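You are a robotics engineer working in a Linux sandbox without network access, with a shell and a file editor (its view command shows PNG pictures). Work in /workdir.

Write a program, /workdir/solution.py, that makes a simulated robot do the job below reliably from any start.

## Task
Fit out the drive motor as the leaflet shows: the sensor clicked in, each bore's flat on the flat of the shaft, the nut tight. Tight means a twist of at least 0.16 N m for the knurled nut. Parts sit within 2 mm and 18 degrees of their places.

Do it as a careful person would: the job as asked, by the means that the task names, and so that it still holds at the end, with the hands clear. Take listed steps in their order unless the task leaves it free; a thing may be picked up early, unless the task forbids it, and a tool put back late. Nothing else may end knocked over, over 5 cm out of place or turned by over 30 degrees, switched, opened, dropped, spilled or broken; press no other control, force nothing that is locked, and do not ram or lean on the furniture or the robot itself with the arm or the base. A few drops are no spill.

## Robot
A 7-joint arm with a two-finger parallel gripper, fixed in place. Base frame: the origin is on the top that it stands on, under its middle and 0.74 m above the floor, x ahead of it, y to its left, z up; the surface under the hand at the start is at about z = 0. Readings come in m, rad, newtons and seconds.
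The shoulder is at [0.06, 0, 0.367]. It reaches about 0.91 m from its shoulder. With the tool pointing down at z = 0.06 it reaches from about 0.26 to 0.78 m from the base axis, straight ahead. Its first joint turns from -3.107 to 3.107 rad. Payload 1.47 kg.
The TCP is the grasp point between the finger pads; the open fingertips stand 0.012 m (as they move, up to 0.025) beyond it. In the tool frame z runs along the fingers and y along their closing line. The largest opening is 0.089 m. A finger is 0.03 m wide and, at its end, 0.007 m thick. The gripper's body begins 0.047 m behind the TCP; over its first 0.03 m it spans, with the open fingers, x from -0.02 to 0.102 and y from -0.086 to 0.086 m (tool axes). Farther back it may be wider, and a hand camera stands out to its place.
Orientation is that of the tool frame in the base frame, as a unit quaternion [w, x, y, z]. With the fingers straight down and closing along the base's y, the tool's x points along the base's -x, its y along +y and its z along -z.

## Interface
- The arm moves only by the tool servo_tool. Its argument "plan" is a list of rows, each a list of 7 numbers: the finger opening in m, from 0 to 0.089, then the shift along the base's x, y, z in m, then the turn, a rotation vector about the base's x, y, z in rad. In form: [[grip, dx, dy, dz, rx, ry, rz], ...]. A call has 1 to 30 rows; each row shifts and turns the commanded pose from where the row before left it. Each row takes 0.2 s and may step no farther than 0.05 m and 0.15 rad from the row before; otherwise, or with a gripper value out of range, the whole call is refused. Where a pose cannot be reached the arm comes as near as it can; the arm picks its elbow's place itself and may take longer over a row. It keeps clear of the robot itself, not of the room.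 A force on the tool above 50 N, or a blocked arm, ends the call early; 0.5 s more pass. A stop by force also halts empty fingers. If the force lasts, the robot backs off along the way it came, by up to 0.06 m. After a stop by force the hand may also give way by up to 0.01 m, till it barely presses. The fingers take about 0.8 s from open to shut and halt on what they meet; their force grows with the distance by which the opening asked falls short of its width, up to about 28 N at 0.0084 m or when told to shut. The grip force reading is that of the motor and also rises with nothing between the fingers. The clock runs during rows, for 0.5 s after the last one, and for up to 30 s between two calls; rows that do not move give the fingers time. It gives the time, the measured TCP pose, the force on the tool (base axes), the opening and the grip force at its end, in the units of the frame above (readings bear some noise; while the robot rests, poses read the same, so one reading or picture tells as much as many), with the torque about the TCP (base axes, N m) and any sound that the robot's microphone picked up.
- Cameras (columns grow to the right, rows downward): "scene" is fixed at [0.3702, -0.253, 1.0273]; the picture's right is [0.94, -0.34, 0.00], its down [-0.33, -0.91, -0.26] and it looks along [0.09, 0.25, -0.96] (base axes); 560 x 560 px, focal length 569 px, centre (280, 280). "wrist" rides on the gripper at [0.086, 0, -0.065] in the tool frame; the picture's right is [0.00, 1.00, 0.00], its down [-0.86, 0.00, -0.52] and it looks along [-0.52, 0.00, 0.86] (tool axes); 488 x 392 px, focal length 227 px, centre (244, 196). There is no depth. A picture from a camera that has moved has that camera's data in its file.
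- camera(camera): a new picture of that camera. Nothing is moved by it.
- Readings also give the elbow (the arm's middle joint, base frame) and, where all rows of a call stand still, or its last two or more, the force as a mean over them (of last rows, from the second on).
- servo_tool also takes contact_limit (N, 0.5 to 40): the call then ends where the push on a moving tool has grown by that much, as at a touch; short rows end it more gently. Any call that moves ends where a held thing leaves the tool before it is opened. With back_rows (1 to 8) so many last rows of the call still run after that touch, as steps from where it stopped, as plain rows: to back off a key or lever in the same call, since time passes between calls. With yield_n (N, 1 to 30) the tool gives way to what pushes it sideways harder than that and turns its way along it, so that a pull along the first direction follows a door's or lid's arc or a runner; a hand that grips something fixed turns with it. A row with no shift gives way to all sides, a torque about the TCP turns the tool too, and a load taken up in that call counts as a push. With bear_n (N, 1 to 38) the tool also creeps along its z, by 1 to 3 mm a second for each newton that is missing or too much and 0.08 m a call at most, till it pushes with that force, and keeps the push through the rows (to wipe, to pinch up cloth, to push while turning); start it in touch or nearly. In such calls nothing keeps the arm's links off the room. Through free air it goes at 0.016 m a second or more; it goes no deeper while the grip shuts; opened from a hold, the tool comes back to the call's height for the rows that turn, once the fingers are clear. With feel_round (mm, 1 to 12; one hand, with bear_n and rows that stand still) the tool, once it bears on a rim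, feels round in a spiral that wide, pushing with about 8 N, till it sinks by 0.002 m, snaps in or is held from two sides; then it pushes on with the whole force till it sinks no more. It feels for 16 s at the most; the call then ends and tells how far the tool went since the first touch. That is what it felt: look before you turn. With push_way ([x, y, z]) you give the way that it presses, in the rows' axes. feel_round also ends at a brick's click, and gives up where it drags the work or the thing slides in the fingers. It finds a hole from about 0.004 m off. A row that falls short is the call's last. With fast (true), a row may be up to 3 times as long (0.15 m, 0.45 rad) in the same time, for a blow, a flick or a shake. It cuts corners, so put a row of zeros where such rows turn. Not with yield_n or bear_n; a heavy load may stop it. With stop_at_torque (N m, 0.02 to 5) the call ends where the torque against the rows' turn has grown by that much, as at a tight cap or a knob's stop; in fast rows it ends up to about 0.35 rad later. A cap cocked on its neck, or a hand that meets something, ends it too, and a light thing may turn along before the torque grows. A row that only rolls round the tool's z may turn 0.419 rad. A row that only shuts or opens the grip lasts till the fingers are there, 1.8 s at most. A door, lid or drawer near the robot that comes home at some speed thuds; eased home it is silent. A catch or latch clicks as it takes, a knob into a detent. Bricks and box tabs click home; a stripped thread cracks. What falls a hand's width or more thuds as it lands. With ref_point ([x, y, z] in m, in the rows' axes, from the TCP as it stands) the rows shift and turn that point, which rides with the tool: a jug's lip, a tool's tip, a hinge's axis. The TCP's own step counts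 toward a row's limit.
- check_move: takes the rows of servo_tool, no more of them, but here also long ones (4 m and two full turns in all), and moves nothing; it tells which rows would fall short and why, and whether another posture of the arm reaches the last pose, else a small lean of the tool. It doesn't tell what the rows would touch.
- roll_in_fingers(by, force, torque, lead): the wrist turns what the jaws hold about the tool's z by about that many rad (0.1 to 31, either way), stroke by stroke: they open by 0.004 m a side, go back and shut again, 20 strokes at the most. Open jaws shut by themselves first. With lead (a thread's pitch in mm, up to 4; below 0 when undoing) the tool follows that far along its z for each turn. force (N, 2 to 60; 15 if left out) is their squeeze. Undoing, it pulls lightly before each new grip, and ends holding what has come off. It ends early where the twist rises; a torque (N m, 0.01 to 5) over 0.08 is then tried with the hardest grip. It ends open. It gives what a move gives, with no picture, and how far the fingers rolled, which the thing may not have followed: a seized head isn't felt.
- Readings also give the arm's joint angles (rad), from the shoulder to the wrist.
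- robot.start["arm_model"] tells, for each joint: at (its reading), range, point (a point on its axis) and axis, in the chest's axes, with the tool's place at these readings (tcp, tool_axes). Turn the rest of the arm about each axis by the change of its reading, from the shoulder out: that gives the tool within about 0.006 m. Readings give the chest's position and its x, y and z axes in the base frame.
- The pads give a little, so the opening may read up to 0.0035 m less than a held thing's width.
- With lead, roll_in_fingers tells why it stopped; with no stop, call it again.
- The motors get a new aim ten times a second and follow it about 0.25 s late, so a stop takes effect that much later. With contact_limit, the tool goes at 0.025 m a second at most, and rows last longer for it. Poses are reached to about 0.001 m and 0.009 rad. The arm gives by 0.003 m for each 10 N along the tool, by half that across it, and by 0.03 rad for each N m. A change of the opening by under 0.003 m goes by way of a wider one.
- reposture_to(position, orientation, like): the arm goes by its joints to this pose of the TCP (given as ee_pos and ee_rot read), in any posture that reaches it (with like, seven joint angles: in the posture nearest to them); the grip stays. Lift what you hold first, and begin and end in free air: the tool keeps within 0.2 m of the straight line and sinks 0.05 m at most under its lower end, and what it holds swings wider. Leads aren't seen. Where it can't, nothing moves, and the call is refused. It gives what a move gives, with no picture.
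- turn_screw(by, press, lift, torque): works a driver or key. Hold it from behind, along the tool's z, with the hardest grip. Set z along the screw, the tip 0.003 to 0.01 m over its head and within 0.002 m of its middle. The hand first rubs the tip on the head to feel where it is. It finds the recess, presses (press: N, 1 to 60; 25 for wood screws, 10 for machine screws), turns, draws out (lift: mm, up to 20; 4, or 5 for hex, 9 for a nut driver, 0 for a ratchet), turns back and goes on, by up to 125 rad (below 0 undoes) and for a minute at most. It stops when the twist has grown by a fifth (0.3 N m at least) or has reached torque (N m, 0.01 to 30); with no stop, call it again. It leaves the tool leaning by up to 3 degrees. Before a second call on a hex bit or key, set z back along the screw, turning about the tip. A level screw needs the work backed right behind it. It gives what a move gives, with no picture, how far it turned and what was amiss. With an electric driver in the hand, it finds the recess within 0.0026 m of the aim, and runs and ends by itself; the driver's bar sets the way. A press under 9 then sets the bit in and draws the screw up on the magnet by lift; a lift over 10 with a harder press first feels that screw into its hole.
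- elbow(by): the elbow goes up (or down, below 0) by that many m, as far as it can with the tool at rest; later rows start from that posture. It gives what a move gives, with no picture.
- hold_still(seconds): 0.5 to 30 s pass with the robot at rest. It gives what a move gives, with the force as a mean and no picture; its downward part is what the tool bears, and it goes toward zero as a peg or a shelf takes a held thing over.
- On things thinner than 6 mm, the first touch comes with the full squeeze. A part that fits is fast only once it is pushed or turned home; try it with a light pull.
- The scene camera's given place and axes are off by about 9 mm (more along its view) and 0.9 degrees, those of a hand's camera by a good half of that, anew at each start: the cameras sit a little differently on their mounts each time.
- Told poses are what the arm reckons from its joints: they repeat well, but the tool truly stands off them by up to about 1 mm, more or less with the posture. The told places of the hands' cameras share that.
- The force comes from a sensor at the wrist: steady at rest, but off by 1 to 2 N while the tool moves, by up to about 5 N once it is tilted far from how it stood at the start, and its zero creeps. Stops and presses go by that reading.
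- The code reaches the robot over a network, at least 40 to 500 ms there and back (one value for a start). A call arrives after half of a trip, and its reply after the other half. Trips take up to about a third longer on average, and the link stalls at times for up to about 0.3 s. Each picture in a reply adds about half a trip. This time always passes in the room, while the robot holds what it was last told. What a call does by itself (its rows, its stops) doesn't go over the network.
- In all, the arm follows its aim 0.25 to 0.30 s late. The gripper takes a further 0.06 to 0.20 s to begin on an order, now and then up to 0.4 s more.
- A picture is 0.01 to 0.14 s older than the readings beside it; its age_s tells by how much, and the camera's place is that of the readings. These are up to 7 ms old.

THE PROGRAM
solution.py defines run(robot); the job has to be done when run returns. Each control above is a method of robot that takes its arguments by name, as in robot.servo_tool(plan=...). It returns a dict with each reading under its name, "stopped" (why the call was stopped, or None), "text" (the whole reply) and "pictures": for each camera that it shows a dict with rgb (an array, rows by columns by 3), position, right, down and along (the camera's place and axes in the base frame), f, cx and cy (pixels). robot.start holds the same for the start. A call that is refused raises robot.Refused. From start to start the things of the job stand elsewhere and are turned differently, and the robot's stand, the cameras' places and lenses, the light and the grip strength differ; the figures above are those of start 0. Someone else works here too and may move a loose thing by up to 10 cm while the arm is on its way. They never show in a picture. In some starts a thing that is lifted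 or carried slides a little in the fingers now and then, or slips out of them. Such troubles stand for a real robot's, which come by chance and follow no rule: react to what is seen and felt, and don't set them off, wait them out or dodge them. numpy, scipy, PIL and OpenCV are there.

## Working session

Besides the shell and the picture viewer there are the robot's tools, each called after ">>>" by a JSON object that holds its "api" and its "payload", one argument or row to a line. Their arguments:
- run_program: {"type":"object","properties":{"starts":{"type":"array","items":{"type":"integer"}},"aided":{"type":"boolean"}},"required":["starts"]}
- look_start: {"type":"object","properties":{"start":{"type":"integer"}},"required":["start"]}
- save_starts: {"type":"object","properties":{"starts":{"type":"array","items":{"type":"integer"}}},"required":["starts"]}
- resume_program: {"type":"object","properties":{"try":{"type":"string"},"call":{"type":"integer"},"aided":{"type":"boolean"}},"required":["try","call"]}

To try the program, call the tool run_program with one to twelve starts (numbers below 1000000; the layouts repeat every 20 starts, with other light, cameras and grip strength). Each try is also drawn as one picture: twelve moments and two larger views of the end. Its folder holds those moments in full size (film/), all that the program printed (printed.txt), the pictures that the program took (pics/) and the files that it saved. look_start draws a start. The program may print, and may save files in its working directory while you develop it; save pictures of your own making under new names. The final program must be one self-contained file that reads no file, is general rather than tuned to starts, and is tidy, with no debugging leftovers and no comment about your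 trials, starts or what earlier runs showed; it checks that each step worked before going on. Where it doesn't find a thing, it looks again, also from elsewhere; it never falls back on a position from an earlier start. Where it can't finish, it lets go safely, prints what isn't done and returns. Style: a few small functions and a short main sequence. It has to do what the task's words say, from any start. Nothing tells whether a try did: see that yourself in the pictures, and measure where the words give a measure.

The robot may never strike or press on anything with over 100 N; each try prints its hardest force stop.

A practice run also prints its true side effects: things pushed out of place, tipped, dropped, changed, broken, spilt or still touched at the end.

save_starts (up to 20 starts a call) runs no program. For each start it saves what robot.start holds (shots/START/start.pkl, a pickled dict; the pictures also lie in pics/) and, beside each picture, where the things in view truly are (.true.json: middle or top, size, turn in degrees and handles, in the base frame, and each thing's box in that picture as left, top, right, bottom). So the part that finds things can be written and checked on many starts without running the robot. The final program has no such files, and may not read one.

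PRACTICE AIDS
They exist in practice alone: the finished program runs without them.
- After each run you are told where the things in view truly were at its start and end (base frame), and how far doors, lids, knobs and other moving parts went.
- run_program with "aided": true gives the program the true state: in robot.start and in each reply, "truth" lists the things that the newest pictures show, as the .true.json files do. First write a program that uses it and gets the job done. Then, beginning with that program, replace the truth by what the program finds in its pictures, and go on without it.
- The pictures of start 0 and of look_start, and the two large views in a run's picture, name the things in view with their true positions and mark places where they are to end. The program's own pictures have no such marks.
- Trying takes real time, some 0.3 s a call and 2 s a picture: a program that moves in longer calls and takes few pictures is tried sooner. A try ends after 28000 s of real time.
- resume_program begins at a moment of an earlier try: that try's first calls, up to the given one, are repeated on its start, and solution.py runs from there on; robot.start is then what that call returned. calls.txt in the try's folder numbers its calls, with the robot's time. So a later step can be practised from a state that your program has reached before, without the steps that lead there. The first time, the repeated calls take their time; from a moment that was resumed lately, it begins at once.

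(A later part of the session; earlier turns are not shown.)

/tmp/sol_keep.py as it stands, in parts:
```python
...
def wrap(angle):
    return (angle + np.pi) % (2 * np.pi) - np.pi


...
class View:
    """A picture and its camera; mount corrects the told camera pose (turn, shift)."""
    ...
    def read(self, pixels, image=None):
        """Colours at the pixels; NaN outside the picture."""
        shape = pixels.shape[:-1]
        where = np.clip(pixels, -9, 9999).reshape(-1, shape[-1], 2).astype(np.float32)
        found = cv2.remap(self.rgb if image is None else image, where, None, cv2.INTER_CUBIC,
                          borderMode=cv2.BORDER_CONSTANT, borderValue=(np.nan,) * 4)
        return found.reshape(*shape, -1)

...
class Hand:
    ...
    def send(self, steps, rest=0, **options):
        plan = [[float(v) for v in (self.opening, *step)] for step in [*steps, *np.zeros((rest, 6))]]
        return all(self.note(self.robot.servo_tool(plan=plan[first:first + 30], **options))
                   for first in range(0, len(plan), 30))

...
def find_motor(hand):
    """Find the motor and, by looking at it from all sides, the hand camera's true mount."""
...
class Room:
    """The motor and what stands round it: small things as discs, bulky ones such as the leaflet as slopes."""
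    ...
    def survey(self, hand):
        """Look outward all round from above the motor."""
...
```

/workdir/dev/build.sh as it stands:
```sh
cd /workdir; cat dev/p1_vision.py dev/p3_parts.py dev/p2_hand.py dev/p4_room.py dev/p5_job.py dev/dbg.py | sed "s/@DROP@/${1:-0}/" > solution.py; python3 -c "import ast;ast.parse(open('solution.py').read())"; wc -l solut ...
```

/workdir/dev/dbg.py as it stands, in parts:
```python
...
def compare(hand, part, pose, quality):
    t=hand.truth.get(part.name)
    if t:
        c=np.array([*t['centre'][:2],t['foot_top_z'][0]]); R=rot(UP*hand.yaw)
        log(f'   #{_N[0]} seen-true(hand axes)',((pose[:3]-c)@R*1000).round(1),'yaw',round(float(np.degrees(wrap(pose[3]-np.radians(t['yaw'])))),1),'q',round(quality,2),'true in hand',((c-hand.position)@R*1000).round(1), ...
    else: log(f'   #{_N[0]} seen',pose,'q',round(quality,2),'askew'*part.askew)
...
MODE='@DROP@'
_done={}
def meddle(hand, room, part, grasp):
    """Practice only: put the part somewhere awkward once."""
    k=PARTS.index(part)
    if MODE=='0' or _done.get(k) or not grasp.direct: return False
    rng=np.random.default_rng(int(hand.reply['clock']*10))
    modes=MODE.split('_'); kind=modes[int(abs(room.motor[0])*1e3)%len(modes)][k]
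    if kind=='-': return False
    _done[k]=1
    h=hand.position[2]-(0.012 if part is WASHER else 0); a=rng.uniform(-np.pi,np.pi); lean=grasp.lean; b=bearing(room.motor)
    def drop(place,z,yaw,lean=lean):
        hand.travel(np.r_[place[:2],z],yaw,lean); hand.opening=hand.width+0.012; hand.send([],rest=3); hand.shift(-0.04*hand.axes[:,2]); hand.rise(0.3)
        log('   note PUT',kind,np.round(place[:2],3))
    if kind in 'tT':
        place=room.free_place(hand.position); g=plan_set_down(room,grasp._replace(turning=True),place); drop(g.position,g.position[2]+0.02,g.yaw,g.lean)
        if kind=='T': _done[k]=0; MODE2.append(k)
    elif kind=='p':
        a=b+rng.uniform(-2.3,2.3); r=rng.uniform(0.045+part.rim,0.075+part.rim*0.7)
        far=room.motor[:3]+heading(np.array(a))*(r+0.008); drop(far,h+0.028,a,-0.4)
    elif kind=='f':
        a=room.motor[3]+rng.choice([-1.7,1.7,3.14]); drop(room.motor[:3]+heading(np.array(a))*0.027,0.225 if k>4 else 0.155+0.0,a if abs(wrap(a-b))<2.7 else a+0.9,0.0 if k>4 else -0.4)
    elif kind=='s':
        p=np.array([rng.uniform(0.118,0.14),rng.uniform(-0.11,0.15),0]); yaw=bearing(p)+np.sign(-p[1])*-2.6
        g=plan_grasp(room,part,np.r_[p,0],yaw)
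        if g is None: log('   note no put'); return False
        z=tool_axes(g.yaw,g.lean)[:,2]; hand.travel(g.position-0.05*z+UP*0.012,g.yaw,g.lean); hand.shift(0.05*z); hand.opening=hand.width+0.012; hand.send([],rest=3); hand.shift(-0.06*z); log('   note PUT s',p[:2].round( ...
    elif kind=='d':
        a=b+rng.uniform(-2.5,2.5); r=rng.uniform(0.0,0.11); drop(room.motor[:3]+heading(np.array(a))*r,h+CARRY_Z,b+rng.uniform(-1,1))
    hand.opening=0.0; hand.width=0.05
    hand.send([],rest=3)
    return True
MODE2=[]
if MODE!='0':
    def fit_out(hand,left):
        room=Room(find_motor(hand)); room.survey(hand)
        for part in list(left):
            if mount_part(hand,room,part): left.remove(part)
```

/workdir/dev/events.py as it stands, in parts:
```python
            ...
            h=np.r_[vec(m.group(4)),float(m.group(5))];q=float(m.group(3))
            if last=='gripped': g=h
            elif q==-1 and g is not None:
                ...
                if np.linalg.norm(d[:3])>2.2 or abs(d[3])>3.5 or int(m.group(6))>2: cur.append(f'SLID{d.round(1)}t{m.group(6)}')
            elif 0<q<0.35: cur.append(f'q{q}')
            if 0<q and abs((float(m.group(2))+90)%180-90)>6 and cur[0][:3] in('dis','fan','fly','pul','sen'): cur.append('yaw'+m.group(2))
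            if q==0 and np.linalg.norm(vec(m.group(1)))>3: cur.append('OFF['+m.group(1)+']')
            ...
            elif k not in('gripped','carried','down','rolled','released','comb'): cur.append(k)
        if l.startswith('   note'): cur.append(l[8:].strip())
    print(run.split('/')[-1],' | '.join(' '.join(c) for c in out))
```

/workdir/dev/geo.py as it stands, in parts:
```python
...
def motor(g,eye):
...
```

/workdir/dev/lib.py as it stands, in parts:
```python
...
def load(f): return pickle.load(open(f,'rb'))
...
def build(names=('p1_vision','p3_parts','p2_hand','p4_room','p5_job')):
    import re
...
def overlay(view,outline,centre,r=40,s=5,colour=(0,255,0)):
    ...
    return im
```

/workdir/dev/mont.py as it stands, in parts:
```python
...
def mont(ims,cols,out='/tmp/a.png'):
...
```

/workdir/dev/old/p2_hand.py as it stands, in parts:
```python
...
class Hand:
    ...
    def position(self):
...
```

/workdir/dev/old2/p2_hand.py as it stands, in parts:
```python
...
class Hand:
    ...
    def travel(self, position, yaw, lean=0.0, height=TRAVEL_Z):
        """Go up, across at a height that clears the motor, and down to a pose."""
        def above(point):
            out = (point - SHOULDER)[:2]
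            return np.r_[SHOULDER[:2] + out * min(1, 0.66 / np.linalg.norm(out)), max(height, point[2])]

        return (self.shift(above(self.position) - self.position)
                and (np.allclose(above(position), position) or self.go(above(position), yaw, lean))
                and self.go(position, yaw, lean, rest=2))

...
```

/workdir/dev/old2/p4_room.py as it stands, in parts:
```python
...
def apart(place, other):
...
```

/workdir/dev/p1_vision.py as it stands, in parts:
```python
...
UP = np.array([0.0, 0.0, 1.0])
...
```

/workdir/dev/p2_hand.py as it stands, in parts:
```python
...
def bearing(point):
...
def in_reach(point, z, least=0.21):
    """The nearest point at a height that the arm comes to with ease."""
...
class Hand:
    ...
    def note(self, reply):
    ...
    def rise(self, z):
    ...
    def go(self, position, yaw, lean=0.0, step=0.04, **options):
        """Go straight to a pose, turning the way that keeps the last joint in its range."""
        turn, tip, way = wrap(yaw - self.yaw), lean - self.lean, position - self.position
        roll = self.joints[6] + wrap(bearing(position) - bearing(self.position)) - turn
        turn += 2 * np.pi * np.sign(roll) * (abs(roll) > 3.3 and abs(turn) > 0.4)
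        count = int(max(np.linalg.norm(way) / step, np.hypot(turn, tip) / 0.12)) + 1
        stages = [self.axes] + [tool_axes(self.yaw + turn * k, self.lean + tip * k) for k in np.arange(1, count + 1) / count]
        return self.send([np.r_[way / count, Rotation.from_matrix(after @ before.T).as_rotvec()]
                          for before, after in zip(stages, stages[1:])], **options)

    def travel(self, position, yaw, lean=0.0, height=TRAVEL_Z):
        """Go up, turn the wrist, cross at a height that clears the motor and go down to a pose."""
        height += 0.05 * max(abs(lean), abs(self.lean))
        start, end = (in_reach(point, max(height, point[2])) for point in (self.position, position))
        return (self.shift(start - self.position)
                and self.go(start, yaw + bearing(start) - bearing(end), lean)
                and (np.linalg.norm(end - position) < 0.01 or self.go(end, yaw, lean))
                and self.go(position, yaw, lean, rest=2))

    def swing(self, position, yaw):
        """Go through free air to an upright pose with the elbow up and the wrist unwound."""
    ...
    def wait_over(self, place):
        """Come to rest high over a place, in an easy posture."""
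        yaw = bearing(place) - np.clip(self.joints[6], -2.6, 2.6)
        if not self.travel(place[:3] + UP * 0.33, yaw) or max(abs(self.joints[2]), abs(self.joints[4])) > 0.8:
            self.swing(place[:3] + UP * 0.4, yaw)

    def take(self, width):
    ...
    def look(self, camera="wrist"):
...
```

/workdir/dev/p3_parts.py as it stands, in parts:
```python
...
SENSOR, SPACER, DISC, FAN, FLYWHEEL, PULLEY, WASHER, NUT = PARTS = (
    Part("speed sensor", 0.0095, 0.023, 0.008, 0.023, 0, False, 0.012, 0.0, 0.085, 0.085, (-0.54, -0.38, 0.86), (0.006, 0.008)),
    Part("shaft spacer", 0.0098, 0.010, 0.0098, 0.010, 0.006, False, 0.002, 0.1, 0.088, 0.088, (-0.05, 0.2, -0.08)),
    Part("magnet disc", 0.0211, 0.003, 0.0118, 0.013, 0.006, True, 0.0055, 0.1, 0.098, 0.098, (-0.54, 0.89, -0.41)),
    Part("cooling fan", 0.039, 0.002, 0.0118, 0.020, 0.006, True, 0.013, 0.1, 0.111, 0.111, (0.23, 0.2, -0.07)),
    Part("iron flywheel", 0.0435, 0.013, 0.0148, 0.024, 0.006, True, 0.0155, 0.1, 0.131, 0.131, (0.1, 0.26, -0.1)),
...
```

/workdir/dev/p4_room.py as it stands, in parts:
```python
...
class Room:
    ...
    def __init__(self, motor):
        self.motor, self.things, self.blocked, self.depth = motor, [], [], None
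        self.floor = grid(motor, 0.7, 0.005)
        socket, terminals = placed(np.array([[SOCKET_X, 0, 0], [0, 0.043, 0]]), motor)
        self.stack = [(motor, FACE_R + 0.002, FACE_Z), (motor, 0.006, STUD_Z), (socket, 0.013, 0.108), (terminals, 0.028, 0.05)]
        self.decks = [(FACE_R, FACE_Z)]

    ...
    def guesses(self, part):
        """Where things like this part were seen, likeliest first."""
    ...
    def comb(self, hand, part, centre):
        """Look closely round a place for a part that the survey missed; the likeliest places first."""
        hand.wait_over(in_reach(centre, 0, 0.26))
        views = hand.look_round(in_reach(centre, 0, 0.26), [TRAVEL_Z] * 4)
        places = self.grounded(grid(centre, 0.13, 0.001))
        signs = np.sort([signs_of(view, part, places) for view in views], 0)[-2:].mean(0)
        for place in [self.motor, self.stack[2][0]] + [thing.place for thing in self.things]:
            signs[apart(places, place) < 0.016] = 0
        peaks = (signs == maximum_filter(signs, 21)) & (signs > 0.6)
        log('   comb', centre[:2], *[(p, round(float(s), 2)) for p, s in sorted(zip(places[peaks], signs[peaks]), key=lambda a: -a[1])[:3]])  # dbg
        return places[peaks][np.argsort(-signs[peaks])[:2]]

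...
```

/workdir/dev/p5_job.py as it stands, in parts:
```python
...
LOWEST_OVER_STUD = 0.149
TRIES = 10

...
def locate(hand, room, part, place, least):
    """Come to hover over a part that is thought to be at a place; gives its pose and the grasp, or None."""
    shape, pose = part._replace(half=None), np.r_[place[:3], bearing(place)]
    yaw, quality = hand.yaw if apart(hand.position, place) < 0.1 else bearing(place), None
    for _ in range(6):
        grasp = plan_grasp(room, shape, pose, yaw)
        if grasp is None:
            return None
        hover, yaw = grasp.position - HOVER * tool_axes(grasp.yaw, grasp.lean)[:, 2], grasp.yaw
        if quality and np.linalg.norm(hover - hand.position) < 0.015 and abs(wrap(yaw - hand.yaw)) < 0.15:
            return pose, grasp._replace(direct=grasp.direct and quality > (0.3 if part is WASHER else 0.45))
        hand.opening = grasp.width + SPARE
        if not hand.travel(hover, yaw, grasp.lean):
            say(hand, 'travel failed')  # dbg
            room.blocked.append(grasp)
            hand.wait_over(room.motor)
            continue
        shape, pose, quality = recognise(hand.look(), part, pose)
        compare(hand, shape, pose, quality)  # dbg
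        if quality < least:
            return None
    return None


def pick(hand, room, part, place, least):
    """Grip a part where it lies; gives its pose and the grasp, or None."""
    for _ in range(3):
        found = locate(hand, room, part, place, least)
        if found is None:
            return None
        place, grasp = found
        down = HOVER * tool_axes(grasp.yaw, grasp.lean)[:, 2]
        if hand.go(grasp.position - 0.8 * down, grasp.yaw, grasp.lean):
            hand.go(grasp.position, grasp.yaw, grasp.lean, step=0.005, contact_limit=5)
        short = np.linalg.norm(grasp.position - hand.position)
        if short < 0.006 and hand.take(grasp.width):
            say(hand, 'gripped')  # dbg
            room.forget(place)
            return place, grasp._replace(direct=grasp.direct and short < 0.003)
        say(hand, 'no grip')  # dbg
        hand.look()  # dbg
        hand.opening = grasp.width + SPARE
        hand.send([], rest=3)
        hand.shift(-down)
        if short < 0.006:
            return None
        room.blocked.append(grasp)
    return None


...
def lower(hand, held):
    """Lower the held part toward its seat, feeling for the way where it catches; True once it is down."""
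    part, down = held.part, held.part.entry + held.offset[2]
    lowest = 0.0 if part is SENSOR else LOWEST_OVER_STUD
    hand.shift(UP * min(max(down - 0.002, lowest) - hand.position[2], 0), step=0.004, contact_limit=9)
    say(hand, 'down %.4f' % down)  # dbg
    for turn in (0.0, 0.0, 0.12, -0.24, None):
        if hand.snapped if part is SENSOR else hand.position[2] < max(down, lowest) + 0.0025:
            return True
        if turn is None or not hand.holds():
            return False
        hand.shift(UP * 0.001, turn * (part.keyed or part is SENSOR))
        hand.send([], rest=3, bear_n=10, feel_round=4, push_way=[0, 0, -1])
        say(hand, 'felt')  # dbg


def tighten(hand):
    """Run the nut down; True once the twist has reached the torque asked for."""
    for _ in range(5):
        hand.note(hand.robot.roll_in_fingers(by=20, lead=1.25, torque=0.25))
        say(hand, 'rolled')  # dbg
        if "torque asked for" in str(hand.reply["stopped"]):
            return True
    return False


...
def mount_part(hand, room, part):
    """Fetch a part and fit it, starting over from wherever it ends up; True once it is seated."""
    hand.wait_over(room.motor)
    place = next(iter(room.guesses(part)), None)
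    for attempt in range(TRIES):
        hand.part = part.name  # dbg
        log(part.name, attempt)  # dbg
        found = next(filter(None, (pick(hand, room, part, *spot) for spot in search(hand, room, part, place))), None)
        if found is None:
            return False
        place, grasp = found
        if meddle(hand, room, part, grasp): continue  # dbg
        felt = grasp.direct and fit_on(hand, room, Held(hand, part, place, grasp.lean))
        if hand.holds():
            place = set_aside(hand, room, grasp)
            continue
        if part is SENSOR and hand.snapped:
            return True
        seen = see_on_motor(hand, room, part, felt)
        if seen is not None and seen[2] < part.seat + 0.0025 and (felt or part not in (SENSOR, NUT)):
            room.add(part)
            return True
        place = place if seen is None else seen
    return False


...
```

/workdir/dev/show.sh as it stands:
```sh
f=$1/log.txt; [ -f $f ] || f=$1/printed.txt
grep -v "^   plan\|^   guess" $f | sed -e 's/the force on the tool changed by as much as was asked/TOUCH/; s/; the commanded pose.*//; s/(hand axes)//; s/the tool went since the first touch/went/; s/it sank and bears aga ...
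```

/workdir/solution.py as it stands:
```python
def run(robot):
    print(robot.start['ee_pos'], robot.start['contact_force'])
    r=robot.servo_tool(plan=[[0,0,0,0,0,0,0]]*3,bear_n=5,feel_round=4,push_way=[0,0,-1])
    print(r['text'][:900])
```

>>> {"api": "resume_program", "payload": {
  "try": "019_start44",
  "call": 195
}}

```text
start 44: the program ran to its end; ended at 292 s after 1 calls; force stops 0; side effects: dm disc is still touched; picture: runs/020_start44/film.png
truly, at the start (base frame, m): shaft spacer middle [0.595, -0.111, 0.005], turned -158.0 degrees; magnet disc middle [0.587, 0.025, 0.007], turned -48.0 degrees; cooling fan middle [0.657, -0.157, 0.01], turned -139.0 degrees; iron flywheel middle [0.23, 0.01, 0.012], turned -24.0 degrees; belt pulley middle [0.255, 0.216, 0.01], turned 160.0 degrees; thrust washer middle [0.58, -0.255, 0.014], turned -45.0 degrees; speed sensor middle [0.575, -0.032, 0.012], turned -58.0 degrees; knurled nut middle [0.384, 0.038, 0.007], turned -90.0 degrees
truly, at the end (base frame, m): shaft spacer middle [0.46, -0.064, 0.093], turned -154.0 degrees; magnet disc middle [0.459, -0.064, 0.123], turned -46.0 degrees; cooling fan middle [0.657, -0.157, 0.01], turned -139.0 degrees; iron flywheel middle [0.23, 0.01, 0.012], turned -24.0 degrees; belt pulley middle [0.255, 0.216, 0.01], turned 160.0 degrees; thrust washer middle [0.58, -0.255, 0.014], turned -45.0 degrees; speed sensor middle [0.482, -0.086, 0.097], turned -46.0 degrees; knurled nut middle [0.384, 0.038, 0.007], turned -90.0 degrees; motor leaflet middle [0.643, 0.205, 0.133], turned -42.0 degrees
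[0.4575, -0.0638, 0.1857] [-4.1, 1.6, -1.9]
clock: 292.3
ee_pos: [0.4564, -0.0634, 0.147]
ee_rot: [0.008, 1.0, 0.008, 0.02]
contact_force: [-2.6, 0.4, 3.7]
mean force: [-1.06, 0.2, 1.07]
ft_torque: [-0.01, -0.23, 0.03]
grip_width: 0.0239
finger_force: 24.6
joint angles: [0.904, 0.206, -1.019, 2.525, 0.353, 0.49, -0.428]
elbow: [0.149, 0.0401, 0.648]
joints allow a turn about the tool's z of: [4.014, -2.793]
the tool went since the first touch: [-0.0015, 0.0004, -0.0377]
chest position: [-0.0, 0.0001, 0.3668]
chest axes: [[1.0, 0.0, 0.0], [0.0, 1.0, 0.0], [0.0, 0.0, 1.0]]
stopped in row 3: it sank and bears again, or is held from two sides; the commanded pose is now the measured one
```

```bash
cd /workdir && python3 - <<'E'
s=open('dev/p5_job.py').read()
s=s.replace("hand.send([], rest=3, bear_n=10, feel_round=4","hand.send([], rest=3, bear_n=10 if part is SENSOR else 5, feel_round=4")
open('dev/p5_job.py','w').write(s)
s=open('dev/dbg.py').read()
a=s.index("    if kind in 'tT':"); b=s.index("    elif kind=='p':")
s=s[:a]+"    if kind=='p':"+s[b+len("    elif kind=='p':"):]
s=s.replace("""    if MODE=='0' or _done.get(k) or not grasp.direct: return False
    rng=np.random.default_rng(int(hand.reply['clock']*10))
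    modes=MODE.split('_'); kind=modes[int(abs(room.motor[0])*1e3)%len(modes)][k]
    if kind=='-': return False
""","""    if MODE=='0' or _done.get(k): return False
    rng=np.random.default_rng(int(hand.reply['clock']*10)); kind=KINDS[0][k]
    if kind=='t' and grasp.turning: _done[k]=1
    if kind in '-t' or not grasp.direct: return False
""")
s=s.replace("MODE2=[]\n","KINDS=['']\n")
s=s.replace("        room=Room(find_motor(hand)); room.survey(hand)\n","""        room=Room(find_motor(hand)); room.survey(hand)
        modes=MODE.split('_'); n=int(open('/tmp/mode_count').read()) if os.path.exists('/tmp/mode_count') else int(hand.reply['clock']*10)
        KINDS[0]=modes[n%len(modes)]; print('kinds',KINDS[0])
""")
s+='''    _recognise=recognise
    def recognise(view,part,guess):
        shape,pose,q=_recognise(view,part,guess); k=PARTS.index(part)
        return shape._replace(askew=True) if KINDS[0][k]=='t' and not _done.get(k) else shape,pose,q
'''
open('dev/dbg.py','w').write(s)
s=open('dev/events.py').read()
s=s.replace("            if last=='gripped': g=h","            if 'askew' in l and (not cur[-1].startswith('askew')): cur.append('askew'+m.group(6))\n            if last=='gripped': g=h")
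s=s.replace("            if 0<q and abs(","            if 0<q and 0 and abs(").replace("            elif 0<q<0.35: cur.append(f'q{q}')\n","            elif 0<q<0.35 and not cur[-1].startswith('q'): cur.append(f'q{q}')\n")
s=s.replace("        if l.startswith('   note')","        if l.startswith('   comb'): cur.append('comb')\n        if l.startswith('   plan None'): cur.append('NOPLAN')\n        if l.startswith('   note')")
open('dev/events.py','w').write(s)
E
sh dev/build.sh ttp-st-t
```

```text
993 solution.py
```

>>> {"api": "run_program", "payload": {
  "starts": [45,46],
  "aided": true
}}

```text
start 45: the program ran to its end; ended at 4423 s after 1059 calls; force stops 0; side effects: none; picture: runs/021_start45/film.png
truly, at the start (base frame, m): shaft spacer middle [0.113, 0.477, 0.005], turned -30.0 degrees; magnet disc middle [0.487, 0.128, 0.007], turned -144.0 degrees; cooling fan middle [0.495, 0.422, 0.01], turned -172.0 degrees; iron flywheel middle [0.154, 0.286, 0.012], turned 24.0 degrees; belt pulley middle [0.255, 0.423, 0.01], turned 74.0 degrees; thrust washer middle [0.64, 0.23, 0.014], turned 0.0 degrees; speed sensor middle [0.522, 0.266, 0.012], turned -102.0 degrees; knurled nut middle [0.404, 0.133, 0.007], turned 101.0 degrees; remote control middle [-0.285, 0.305, 0.009], turned -6.0 degrees
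truly, at the end (base frame, m): cooling fan middle [0.42, 0.28, 0.121], turned 6.0 degrees; iron flywheel middle [-0.075, 0.366, 0.041], turned -3.0 degrees; belt pulley middle [0.42, 0.28, 0.141], turned -2.0 degrees; speed sensor middle [0.451, 0.28, 0.097], turned 0.0 degrees; knurled nut middle [0.42, 0.28, 0.184], turned 10.0 degrees; motor leaflet middle [0.377, 0.598, 0.133], turned 3.0 degrees
kinds ttp-st-t
Not fitted: iron flywheel, knurled nut

start 46: the program ran to its end; ended at 3894 s after 799 calls; force stops 0; side effects: none; picture: runs/021_start46/film.png
truly, at the start (base frame, m): shaft spacer middle [0.427, 0.08, 0.005], turned -110.0 degrees; magnet disc middle [0.522, -0.363, 0.007], turned -147.0 degrees; cooling fan middle [0.628, -0.209, 0.01], turned -3.0 degrees; iron flywheel middle [0.304, -0.239, 0.012], turned -7.0 degrees; belt pulley middle [0.244, 0.147, 0.01], turned -56.0 degrees; thrust washer middle [0.58, -0.325, 0.014], turned -45.0 degrees; speed sensor middle [0.479, -0.273, 0.012], turned -13.0 degrees; knurled nut middle [0.471, 0.057, 0.007], turned 39.0 degrees; motor leaflet middle [0.585, 0.144, 0.133], turned -41.0 degrees
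truly, at the end (base frame, m): cooling fan middle [0.459, -0.135, 0.121], turned -45.0 degrees; iron flywheel middle [0.459, -0.135, 0.143], turned -46.0 degrees; speed sensor middle [0.482, -0.156, 0.097], turned -45.0 degrees; knurled nut middle [0.46, -0.135, 0.184], turned -5.0 degrees; motor leaflet middle [0.585, 0.144, 0.133], turned -41.0 degrees
kinds ttp-st-t
Not fitted: belt pulley, knurled nut
```

```bash
cd /workdir; python3 dev/events.py runs/021_* | tr '|' '\n' | sed -e 's/PUT \(.\) \[[^]]*\]/PUT\1/; s/\(TRAVEL FAILED\)@/TF@/g' | cut -c1-420
```

```text
021_start45 sensor0 askew0 aside 
 sensor1 askew0 aside 
 sensor2 askew90 aside 
 sensor3 askew180 aside 
 sensor4 askew90 aside 
 sensor5 f f 
 spacer0 askew0 aside 
 spacer1 
 disc0 PUTp 
 disc1 OFF[ 70.8 -48.8  -8. ] ([0.471, 0.225, 0.015], 0, 49) comb SLID[ 0.8 -2.2 -0.5  0. ]t1 
 fan0 LEFT[0.49 0.42 0.25]row 1 q0.25 
 fan1 
 flywheel0 NOPLAN no put LEFT[0.41 0.28 0.26]row 9 q0.26 
 flywheel1 q0.01 ([-0.075, 0.366, 0.041], 90, 82) comb comb ([-0.075, 0.366, 0.041], 90, 96) comb comb 
 pulley0 askew0 LEFT[0.25 0.41 0.13]row 7 
 pulley1 askew180 OFF[145.7 -59.8  -8. ] ([0.391, 0.343, 0.018], 180, 113) askew180 aside 
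 pulley2 askew180 aside 
 pulley3 askew90 ([0.228, 0.341, 0.013], 90, 130) askew90 aside 
 pulley4 askew180 aside 
 pulley5 askew90 LEFT[0.21 0.35 0.32]row 20 
 pulley6 askew90 OFF[-167.7  118.1    5. ] ([0.401, 0.394, 0.013], 90, 148) askew90 TF@0.290 askew90 aside 
 pulley7 askew90 aside 
 pulley8 askew90 aside 
 pulley9 q0.31 
 washer0 
 nut0 askew0 aside 
 nut1 askew90 aside 
 nut2 SLID[ 0.4  1.4 -5.9  0.9]t180 
 nut3 
 nut4 
 nut5 
 nut6 
 nut7 
 nut8 
 nut9
021_start46 sensor0 askew0 aside 
 sensor1 askew90 aside 
 sensor2 askew180 aside 
 sensor3 askew90 aside 
 sensor4 askew90 aside 
 sensor5 askew180 aside 
 sensor6 askew90 aside 
 sensor7 
 spacer0 askew0 aside 
 spacer1 askew90 aside 
 spacer2 SLID[ 0.3 -0.7  0.6 -0.5]t180 
 disc0 PUTp 
 disc1 OFF[223.1 -68.3   3. ] ([0.402, -0.183, 0.013], 20, 58) comb aside 
 disc2 
 fan0 
 flywheel0 NOPLAN no put 
 pulley0 askew0 LEFT[0.27 0.2  0.32]row 1 
 pulley1 askew90 OFF[232.7 191.8   5. ] ([0.004, 0.241, 0.013], 90, 88) comb comb askew90 ([0.004, 0.241, 0.013], 90, 103) comb comb askew90 NOPLAN 
 washer0 
 nut0 askew0 aside 
 nut1 askew90 aside 
 nut2 SLID[-0.6 -0.4  0.3 -0.5]t180 
 nut3 
 nut4 
 nut5 
 nut6 
 nut7 
 nut8 
 nut9
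```

```bash
cd /workdir && f(){ sed -e 's/seen-true(hand axes)//; s/array//g; s/np.float64//g; s/F=\[[^]]*\]//; s/stopped in row.*//; s/t=[0-9.]* //; s/true in hand/tih/' | cut -c1-150; }; awk '/^speed sensor 3/,/^speed sensor 5/' runs/021_start46/log.txt | f; awk '/^belt pulley 7/,/^belt pulley 9/' runs/021_start45/log.txt | f; awk '/^knurled nut 2/,/^knurled nut 3/' runs/021_start46/log.txt | f | tail -12
```

```text
speed sensor 3
   plan (([ 0.3846, -0.4098,  0.037 ]), ([-0.304,  0.   ,  0.016]), True, False, 0.06)
   #23  [-0.3 -0.3 -0. ] yaw -0.3 q 0.86 tih [ -4.7  -0.6 -87.8] -0.8 tilt 90 askew
   plan (([ 0.3856, -0.4102,  0.0299]), ([-0.32 , -0.4  ,  0.016]), False, True, 0.0494)
   #24  [-0.2 -0.3 -0. ] yaw -0.1 q 0.89 tih [-26.1   0.2 -76.2] 0.3 tilt 90 askew
   plan (([ 0.3857, -0.4102,  0.0299]), ([-0.315, -0.4  ,  0.016]), False, True, 0.0489)
   gripped: p=[0.3855, -0.4094, 0.0301]  w=0.0161 q=[-1.2, 1.0, 0.4, 1.6, -0.6, 1.1, -0.2]
   plan (([ 0.3639, -0.4033,  0.0255]), ([-0.301,  1.05 ,  0.016]), False, True, 0.0296)
   aside [ 0.3846 -0.4098  0.    ]
   carried: p=[0.3643, -0.4042, 0.0709]  w=0.0161 q=[-1.5, 0.7, 0.4, 2.3, 2.1, 0.7, -3.0]
   set down: p=[0.3632, -0.4042, 0.0256]  w=0.0161 q=[-1.3, 0.8, 0.1, 2.2, 2.1, 0.9, -3.1] 
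speed sensor 4
   plan (([ 0.3846, -0.4098,  0.037 ]), ([-0.299,  0.   ,  0.016]), True, False, 0.06)
   #26  [ 0.2 -0.8 -0. ] yaw 179.9 q 0.77 tih [-13.5  -0.4 -86.8] -179.6 tilt 90 askew
   plan (([ 0.377 , -0.4087,  0.0299]), ([-0.299, -0.4  ,  0.016]), False, True, 0.0486)
   #27  [ 0.2 -0.6 -0. ] yaw -179.1 q 0.86 tih [-25.9   0.8 -76.3] -179.8 tilt 90 askew
   plan (([ 0.3771, -0.4084,  0.0299]), ([-0.281, -0.4  ,  0.016]), False, True, 0.0463)
   gripped: p=[0.3772, -0.4095, 0.0298]  w=0.0161 q=[-1.1, 0.9, 0.4, 1.6, -0.6, 1.1, -0.2]
   plan (([ 0.3942, -0.3937,  0.0255]), ([-2.308,  1.05 ,  0.016]), False, True, 0.0116)
   aside [ 0.3796 -0.4098  0.    ]
   carried: p=[0.3945, -0.3935, 0.0695]  w=0.0161 q=[-0.9, 1.0, 0.5, 1.7, -1.4, 1.5, 2.7]
   set down: p=[0.3946, -0.3938, 0.0254]  w=0.0161 q=[-0.9, 1.1, 0.4, 1.7, -1.4, 1.5, 2.7] 
speed sensor 5
belt pulley 7
   plan (([0.2297, 0.3931, 0.029 ]), ([2.761, 0.   , 0.03 ]), True, False, 0.0529)
   #153  [1.7 0.6 5. ] yaw -91.8 q 0.63 tih [ -0.6  -2.2 -83.8] -0.5 tilt 90 askew
   plan (([0.2292, 0.395 , 0.026 ]), ([2.727, 0.   , 0.02 ]), False, False, 0.0512)
   gripped: p=[0.2291, 0.3951, 0.0258]  w=0.0198 q=[0.7, 0.6, 0.4, 2.3, -0.7, 0.3, -1.1]
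   plan (([0.2297, 0.3931, 0.025 ]), ([2.763, 0.   , 0.02 ]), False, False, 0.0506)
   aside [0.2297 0.3931 0.    ]
   carried: p=[0.2298, 0.3922, 0.0701]  w=0.0198 q=[0.6, 0.5, 0.5, 2.4, -0.6, 0.4, -1.2]
   set down: p=[0.2308, 0.3921, 0.0275]  w=0.0198 q=[0.7, 0.6, 0.4, 2.3, -0.7, 0.3, -1.1] 
belt pulley 8
   plan (([0.2297, 0.3931, 0.029 ]), ([2.765, 0.   , 0.03 ]), True, False, 0.0529)
   #155  [-1.3  0.6  5. ] yaw -92.3 q 0.58 tih [ -2.6  -1.  -84.7] -0.4 tilt 90 askew
   plan (([0.237 , 0.4008, 0.0299]), ([ 1.147, -0.4  ,  0.03 ]), False, True, 0.0063)
   #156  [-10.1   0.6   5. ] yaw 44.0 q 0.41 tih [-28.1   0.8 -80.4] 92.6 tilt 90 
   plan (([0.2273, 0.384 , 0.029 ]), ([2.717, 0.   , 0.03 ]), True, False, 0.0609)
   #157  [0.7 2.4 5. ] yaw 88.8 q 0.69 tih [ -0.  -10.9 -84.5] 2.2 tilt 90 askew
   plan (([0.2342, 0.4   , 0.0299]), ([ 7.449, -0.4  ,  0.03 ]), False, True, 0.0063)
   #158  [ 0.1 -1.5  5. ] yaw 94.6 q 0.53 tih [-26.2  -1.3 -81.1] 91.1 tilt 90 askew
   plan (([0.2363, 0.4018, 0.0299]), ([ 7.551, -0.4  ,  0.03 ]), False, True, 0.0023)
   gripped: p=[0.2374, 0.4042, 0.0352]  w=0.0275 q=[-1.1, -1.1, 2.2, 1.9, 0.9, 1.2, -0.7]
   plan (([0.2514, 0.4038, 0.0255]), ([3.172, 1.05 , 0.03 ]), False, True, 0.0169)
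   aside [0.2297 0.4031 0.    ]
   carried: p=[0.2516, 0.4035, 0.0708]  w=0.0275 q=[0.3, 1.1, 0.7, 1.6, 0.1, 1.3, -2.4]
   set down: p=[0.2521, 0.4037, 0.0265]  w=0.0275 q=[0.3, 1.2, 0.6, 1.5, 0.1, 1.3, -2.4] 
belt pulley 9
   #126  [-0.1 -0.2 -0.2] yaw -8.7 q -1 tih [ -0.6  -0.6 -26.8] 77.5 tilt 180 
   #126  [-0.1 -0.2  0. ] yaw -8.7 q 0.98 tih [ -0.6  -0.6 -26.8] 77.5 tilt 180 
   off goal [-0.7514 -0.3557  0.0214] 0.10675373874232548
   down 0.2128: p=[0.4602, -0.1344, 0.2107]  w=0.0295 q=[1.3, -0.6, -1.6, 2.3, -0.8, 1.0, 0.6]
   rolled: p=[0.4593, -0.1336, 0.2118]  w=0.0449 q=[1.5, -0.0, -1.8, 2.4, -0.1, 0.7, 2.7] fingers rolled: 18.326 strokes: 7
   rolled: p=[0.4594, -0.1344, 0.2122]  w=0.0449 q=[1.5, -0.1, -1.8, 2.4, -0.1, 0.7, 2.7] fingers rolled: 15.708 strokes: 6
   rolled: p=[0.4601, -0.1332, 0.2123]  w=0.0449 q=[1.5, -0.1, -1.8, 2.4, -0.1, 0.7, 2.7] fingers rolled: 15.708 strokes: 6
   rolled: p=[0.4589, -0.1338, 0.2128]  w=0.0449 q=[1.5, -0.0, -1.8, 2.4, -0.1, 0.7, 2.7] fingers rolled: 15.708 strokes: 6
   rolled: p=[0.4589, -0.1338, 0.2136]  w=0.0449 q=[1.1, 1.2, -1.7, 2.3, 1.2, 1.4, 3.0] fingers rolled: 7.906 strokes: 8
   released: p=[0.4589, -0.1338, 0.2135]  w=0.0437 q=[1.1, 1.2, -1.7, 2.3, 1.2, 1.4, 3.0]
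   #128  [-0.1 -0.7  0.5] yaw 136.9 q 0.69 tih [  0.7   1.1 -58.6] -163.4 tilt 178 
knurled nut 3
```

```bash
cd /workdir && cat > /tmp/a.py <<'E'
exec(open('dev/lib.py').read()); build()
ims=[]
for run,name in (('021_start46','speed sensor'),('021_start45','belt pulley'),('021_start45','knurled nut')):
    for g in sorted(glob.glob(f'runs/{run}/d_*put_down*')):
        d=load(g)
        if d['part']!=name or name not in d['truth']: continue
        t=d['truth'][name]; v=View(d['pic'],d['mount']); im=overlay(v,None,t['centre'],r=50,s=2)
        cv2.putText(im,f"#{g.split('_')[-4]} t{t['tilt']} z{t['foot_top_z'][0]} l{d['lean']:.1f}",(3,14),0,0.45,(255,255,0),1); ims.append(im)
mont(ims,7,'/tmp/m.png')
E
python3 /tmp/a.py
```

```text
(no output)
```

View /tmp/m.png

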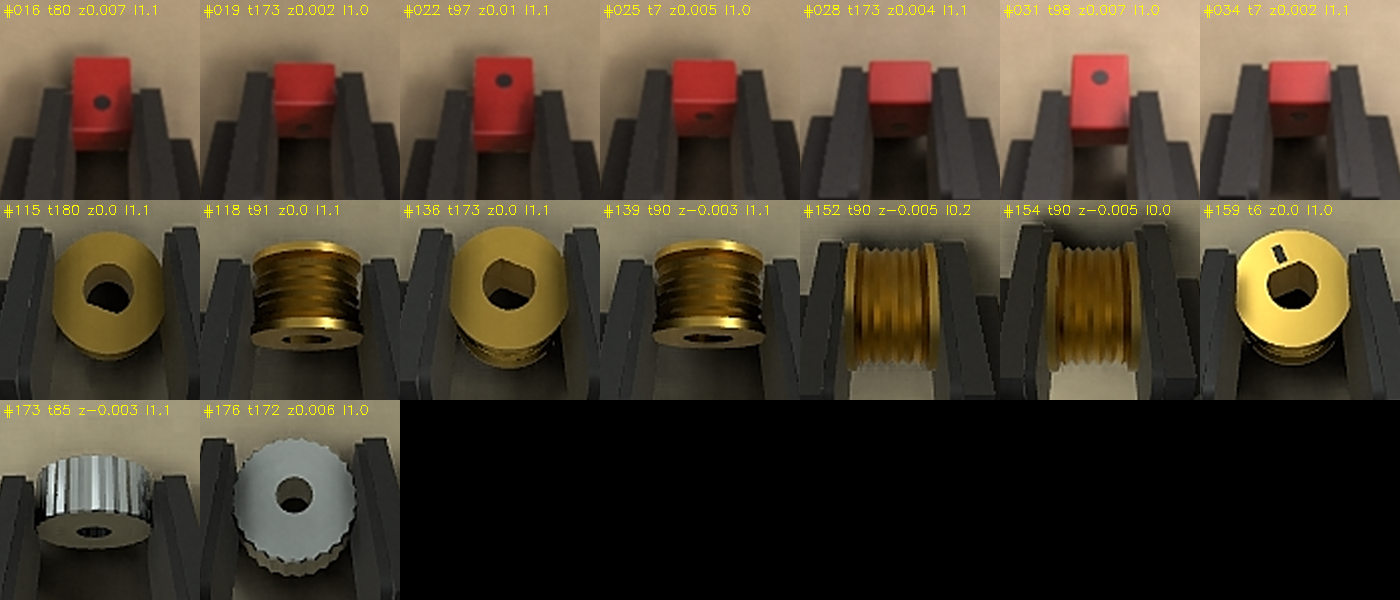

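```bash
cd /workdir && python3 - <<'E'
def sub(f,*pairs):
    s=open(f).read()
    for a,b in pairs:
        assert s.count(a)==1,(f,a,s.count(a))
        s=s.replace(a,b)
    open(f,'w').write(s)
sub('dev/p2_hand.py',
('''        """Go straight to a pose, turning the way that keeps the last joint in its range."""''',
'''        """Go straight to a pose, turning the way that keeps the last joint in its range; a long turn begins first."""'''),
('''        count = int(max(np.linalg.norm(way) / step, np.hypot(turn, tip) / 0.12)) + 1
''','''        shifts = int(np.linalg.norm(way) / step) + 1
        count = max(shifts, int(np.hypot(turn, tip) / 0.12) + 1)
'''),
('''        return self.send([np.r_[way / count, Rotation.from_matrix(after @ before.T).as_rotvec()]
                          for before, after in zip(stages, stages[1:])], **options)''',
'''        return self.send([np.r_[way / shifts * (k >= count - shifts), Rotation.from_matrix(stages[k + 1] @ stages[k].T).as_rotvec()]
                          for k in range(count)], **options)'''),
('''        """Go up, turn the wrist, cross at a height that clears the motor and go down to a pose."""''','''        """Go up, across at a height that clears the motor, and down to a pose."""'''),
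('''                and self.go(start, yaw + bearing(start) - bearing(end), lean)
''',''),
('''        yaw = bearing(place) - np.clip(self.joints[6], -2.6, 2.6)
        if not self.travel(place[:3] + UP * 0.33, yaw) or max(abs(self.joints[2]), abs(self.joints[4])) > 0.8:
            self.swing(place[:3] + UP * 0.4, yaw)
''','''        yaw = bearing(place) - np.clip(wrap(bearing(self.position) - self.yaw), -2.6, 2.6)
        if not self.travel(in_reach(place, 0.3, 0.26), yaw) or max(abs(self.joints[2]), abs(self.joints[4])) > 0.8:
            self.rise(0.36)
            self.swing(in_reach(place, 0.36, 0.26), yaw)
'''))
sub('dev/p4_room.py',
("hand.wait_over(in_reach(centre, 0, 0.26))","hand.wait_over(centre)"),
("self.motor, self.things, self.blocked, self.depth = motor, [], [], None","self.motor, self.things, self.blocked, self.depth, self.nut_inverted = motor, [], [], None, False"))
sub('dev/p5_job.py',
("TRIES = 10","THREAD_Z = 0.184\nTRIES = 12"),
('''    shape, pose = part._replace(half=None), np.r_[place[:3], bearing(place)]
    yaw, quality = hand.yaw if apart(hand.position, place) < 0.1 else bearing(place), None
''','''    yaw = hand.yaw + bearing(place) - bearing(hand.position)
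    shape, pose, quality = part._replace(half=None), np.r_[place[:3], yaw], None
'''),
('''        compare(hand, shape, pose, quality)  # dbg
''','''        shape = shape._replace(askew=shape.askew or room.nut_inverted)
        compare(hand, shape, pose, quality)  # dbg
'''),
("max(down - 0.002, lowest)","max(down - (0.005 if part is NUT else 0.002), lowest)"),
('''    hand.look()  # dbg
    done = part is not NUT or tighten(hand)
''','''    hand.look()  # dbg
    room.nut_inverted = part is NUT and hand.position[2] - held.offset[2] < THREAD_Z
    if room.nut_inverted:
        return False
    done = part is not NUT or tighten(hand)
'''),
('''    hand.wait_over(room.motor)
    place = next(iter(room.guesses(part)), None)
''','''    place = next(iter(room.guesses(part)), None)
'''),
('''        found = next(filter(None''','''        hand.wait_over(room.motor if place is None else place)
        found = next(filter(None'''),
('''        place, grasp = found
        if meddle''','''        place, grasp = found
        room.nut_inverted &= not grasp.turning
        if meddle'''),
("THREAD_Z = 0.184","THREAD_Z = 0.183"))
sub('dev/dbg.py',
("            if mount_part(hand,room,part): left.remove(part)","            if KINDS[0][PARTS.index(part)]!='x' and mount_part(hand,room,part): left.remove(part)"),
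("KINDS=['']\n","KINDS=['']\n"),
("    _recognise=recognise\n","    def tighten(hand):\n        hand.note(hand.robot.roll_in_fingers(by=3, lead=1.25, torque=0.25)); print('nut taken'); raise SystemExit\n    _recognise=recognise\n"))
E
sh dev/build.sh sfs--pps_psp--spt
```

```text
1002 solution.py
```

>>> {"api": "run_program", "payload": {
  "starts": [48,49,50],
  "aided": true
}}

```text
start 48: the program crashed; ended at 1046 s after 614 calls; force stops 0; side effects: none; picture: runs/022_start48/film.png
truly, at the start (base frame, m): shaft spacer middle [0.538, 0.098, 0.005], turned 35.0 degrees; magnet disc middle [0.656, -0.373, 0.007], turned -8.0 degrees; cooling fan middle [0.741, -0.139, 0.01], turned 108.0 degrees; iron flywheel middle [0.352, 0.23, 0.012], turned 166.0 degrees; belt pulley middle [0.367, -0.127, 0.01], turned -155.0 degrees; thrust washer middle [0.615, -0.29, 0.014], turned -45.0 degrees; speed sensor middle [0.39, 0.007, 0.012], turned 70.0 degrees; knurled nut middle [0.317, 0.027, 0.007], turned -25.0 degrees
truly, at the end (base frame, m): magnet disc middle [0.452, -0.172, 0.012], turned -103.0 degrees; cooling fan middle [0.495, -0.099, 0.117], turned -45.0 degrees; iron flywheel middle [0.495, -0.099, 0.139], turned -45.0 degrees; thrust washer middle [0.495, -0.099, 0.175], turned 69.0 degrees; knurled nut middle [0.36, 0.034, 0.007], turned -38.0 degrees; motor leaflet middle [0.647, 0.196, 0.133], turned -43.0 degrees
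truly, parts that move: service kit box inner wall turns from 90 (shut) to 0 (open) degrees: -0 at the start, -0 to -0 on the way, -0 at the end
kinds psp--spt
Traceback (most recent call last):
  File "solution.py", line 928, in run
    fit_out(hand, left)
    ~~~~~~~^^^^^^^^^^^^
  File "solution.py", line 996, in fit_out
    if KINDS[0][PARTS.index(part)]!='x' and mount_part(hand,room,part): left.remove(part)
                                            ~~~~~~~~~~^^^^^^^^^^^^^^^^
  File "solution.py", line 893, in mount_part
    found = next(filter(None, (pick(hand, room, part, *spot) for spot in search(hand, room, part, place))), None)
  File "solution.py", line 893, in <genexpr>
    found = next(filter(None, (pick(hand, room, part, *spot) for spot in search(hand, room, part, place))), None)
                               ~~~~^^^^^^^^^^^^^^^^^^^^^^^^^
  File "solution.py", line 727, in pick
    found = locate(hand, room, part, place, least)
  File "solution.py", line 718, in locate
    compare(hand, shape, pose, quality)  # dbg
    ~~~~~~~^^^^^^^^^^^^^^^^^^^^^^^^^^^^
  File "solution.py", line 954, in compare
    log(f'   #{_N[0]} seen-true(hand axes)',((pose[:3]-c)@R*1000).round(1),'yaw',round(float(np.degrees(wrap(pose[3]-np.radians(t['yaw'])))),1),'q',round(quality,2),'true in hand',((c-hand.position)@R*1000).round(1),round(float(np.degrees(wrap(np.radians(t['yaw'])-hand.yaw))),1),'tilt',t['tilt'],'askew'*part.askew)
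                                                                                                                                                                                                                                                                                                         ~~~~~~~^~~~~~~~~~~
TypeError: can't multiply sequence by non-int of type 'numpy.bool'

start 49: the program ran to its end; ended at 2158 s after 1056 calls; force stops 2, the hardest at 50 N; side effects: none; picture: runs/022_start49/film.png
truly, at the start (base frame, m): shaft spacer middle [0.254, -0.091, 0.005], turned 27.0 degrees; magnet disc middle [0.497, -0.16, 0.007], turned 153.0 degrees; cooling fan middle [0.718, -0.283, 0.01], turned -179.0 degrees; iron flywheel middle [0.42, 0.13, 0.012], turned 136.0 degrees; belt pulley middle [0.274, 0.02, 0.01], turned -154.0 degrees; thrust washer middle [0.544, -0.219, 0.014], turned -45.0 degrees; speed sensor middle [0.326, 0.079, 0.012], turned 121.0 degrees; knurled nut middle [0.319, -0.066, 0.007], turned -160.0 degrees
truly, at the end (base frame, m): shaft spacer middle [0.191, 0.106, 0.005], turned -173.0 degrees; cooling fan middle [0.424, -0.028, 0.111], turned -46.0 degrees; iron flywheel middle [0.424, -0.028, 0.133], turned -47.0 degrees; belt pulley middle [0.424, -0.028, 0.155], turned -40.0 degrees; thrust washer middle [0.424, -0.029, 0.175], turned 23.0 degrees; speed sensor middle [0.146, 0.081, 0.006], turned 133.0 degrees; knurled nut middle [0.424, -0.028, 0.194], turned 162.0 degrees; motor leaflet middle [0.581, 0.274, 0.133], turned -43.0 degrees
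kinds psp--spt
nut taken

start 50: the program ran to its end; ended at 1364 s after 743 calls; force stops 0; side effects: none; picture: runs/022_start50/film.png
truly, at the start (base frame, m): shaft spacer middle [0.435, -0.029, 0.005], turned -6.0 degrees; magnet disc middle [0.67, -0.314, 0.007], turned -112.0 degrees; cooling fan middle [0.514, -0.481, 0.01], turned 77.0 degrees; iron flywheel middle [0.28, -0.02, 0.012], turned -35.0 degrees; belt pulley middle [0.403, 0.033, 0.01], turned -53.0 degrees; thrust washer middle [0.58, -0.396, 0.014], turned -45.0 degrees; speed sensor middle [0.564, -0.304, 0.012], turned 99.0 degrees; knurled nut middle [0.284, -0.148, 0.007], turned -103.0 degrees
truly, at the end (base frame, m): cooling fan middle [0.46, -0.205, 0.121], turned -46.0 degrees; iron flywheel middle [0.46, -0.205, 0.143], turned -34.0 degrees; belt pulley middle [0.46, -0.205, 0.165], turned -44.0 degrees; thrust washer middle [0.547, -0.174, 0.002], turned 5.0 degrees
kinds sfs--pps
Not fitted: thrust washer, knurled nut
```

```bash
cd /workdir; ls; ls dev; ls runs | tail -30; wc -l dev/*.py solution.py
```

```text
dev
pics
runs
shots
solution.py
start0
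base.py
build.sh
dbg.py
events.py
geo.py
lib.py
mont.py
old
old2
p1_vision.py
p2_hand.py
p3_parts.py
p4_room.py
p5_job.py
show.sh
tri.py
013_start39
014_start0
014_start1
015_start1
015_start2
015_start3
016_start10
016_start11
016_start4
016_start5
016_start6
016_start7
016_start8
016_start9
017_start12
017_start13
017_start5
017_start8
018_start40
018_start41
018_start42
018_start43
019_start44
019_start47
020_start44
021_start45
021_start46
022_start48
022_start49
022_start50
    78 dev/base.py
    69 dev/dbg.py
    33 dev/events.py
    95 dev/geo.py
    24 dev/lib.py
    19 dev/mont.py
   255 dev/p1_vision.py
   133 dev/p2_hand.py
   133 dev/p3_parts.py
   164 dev/p4_room.py
   248 dev/p5_job.py
    32 dev/tri.py
  1002 solution.py
  2285 total
```

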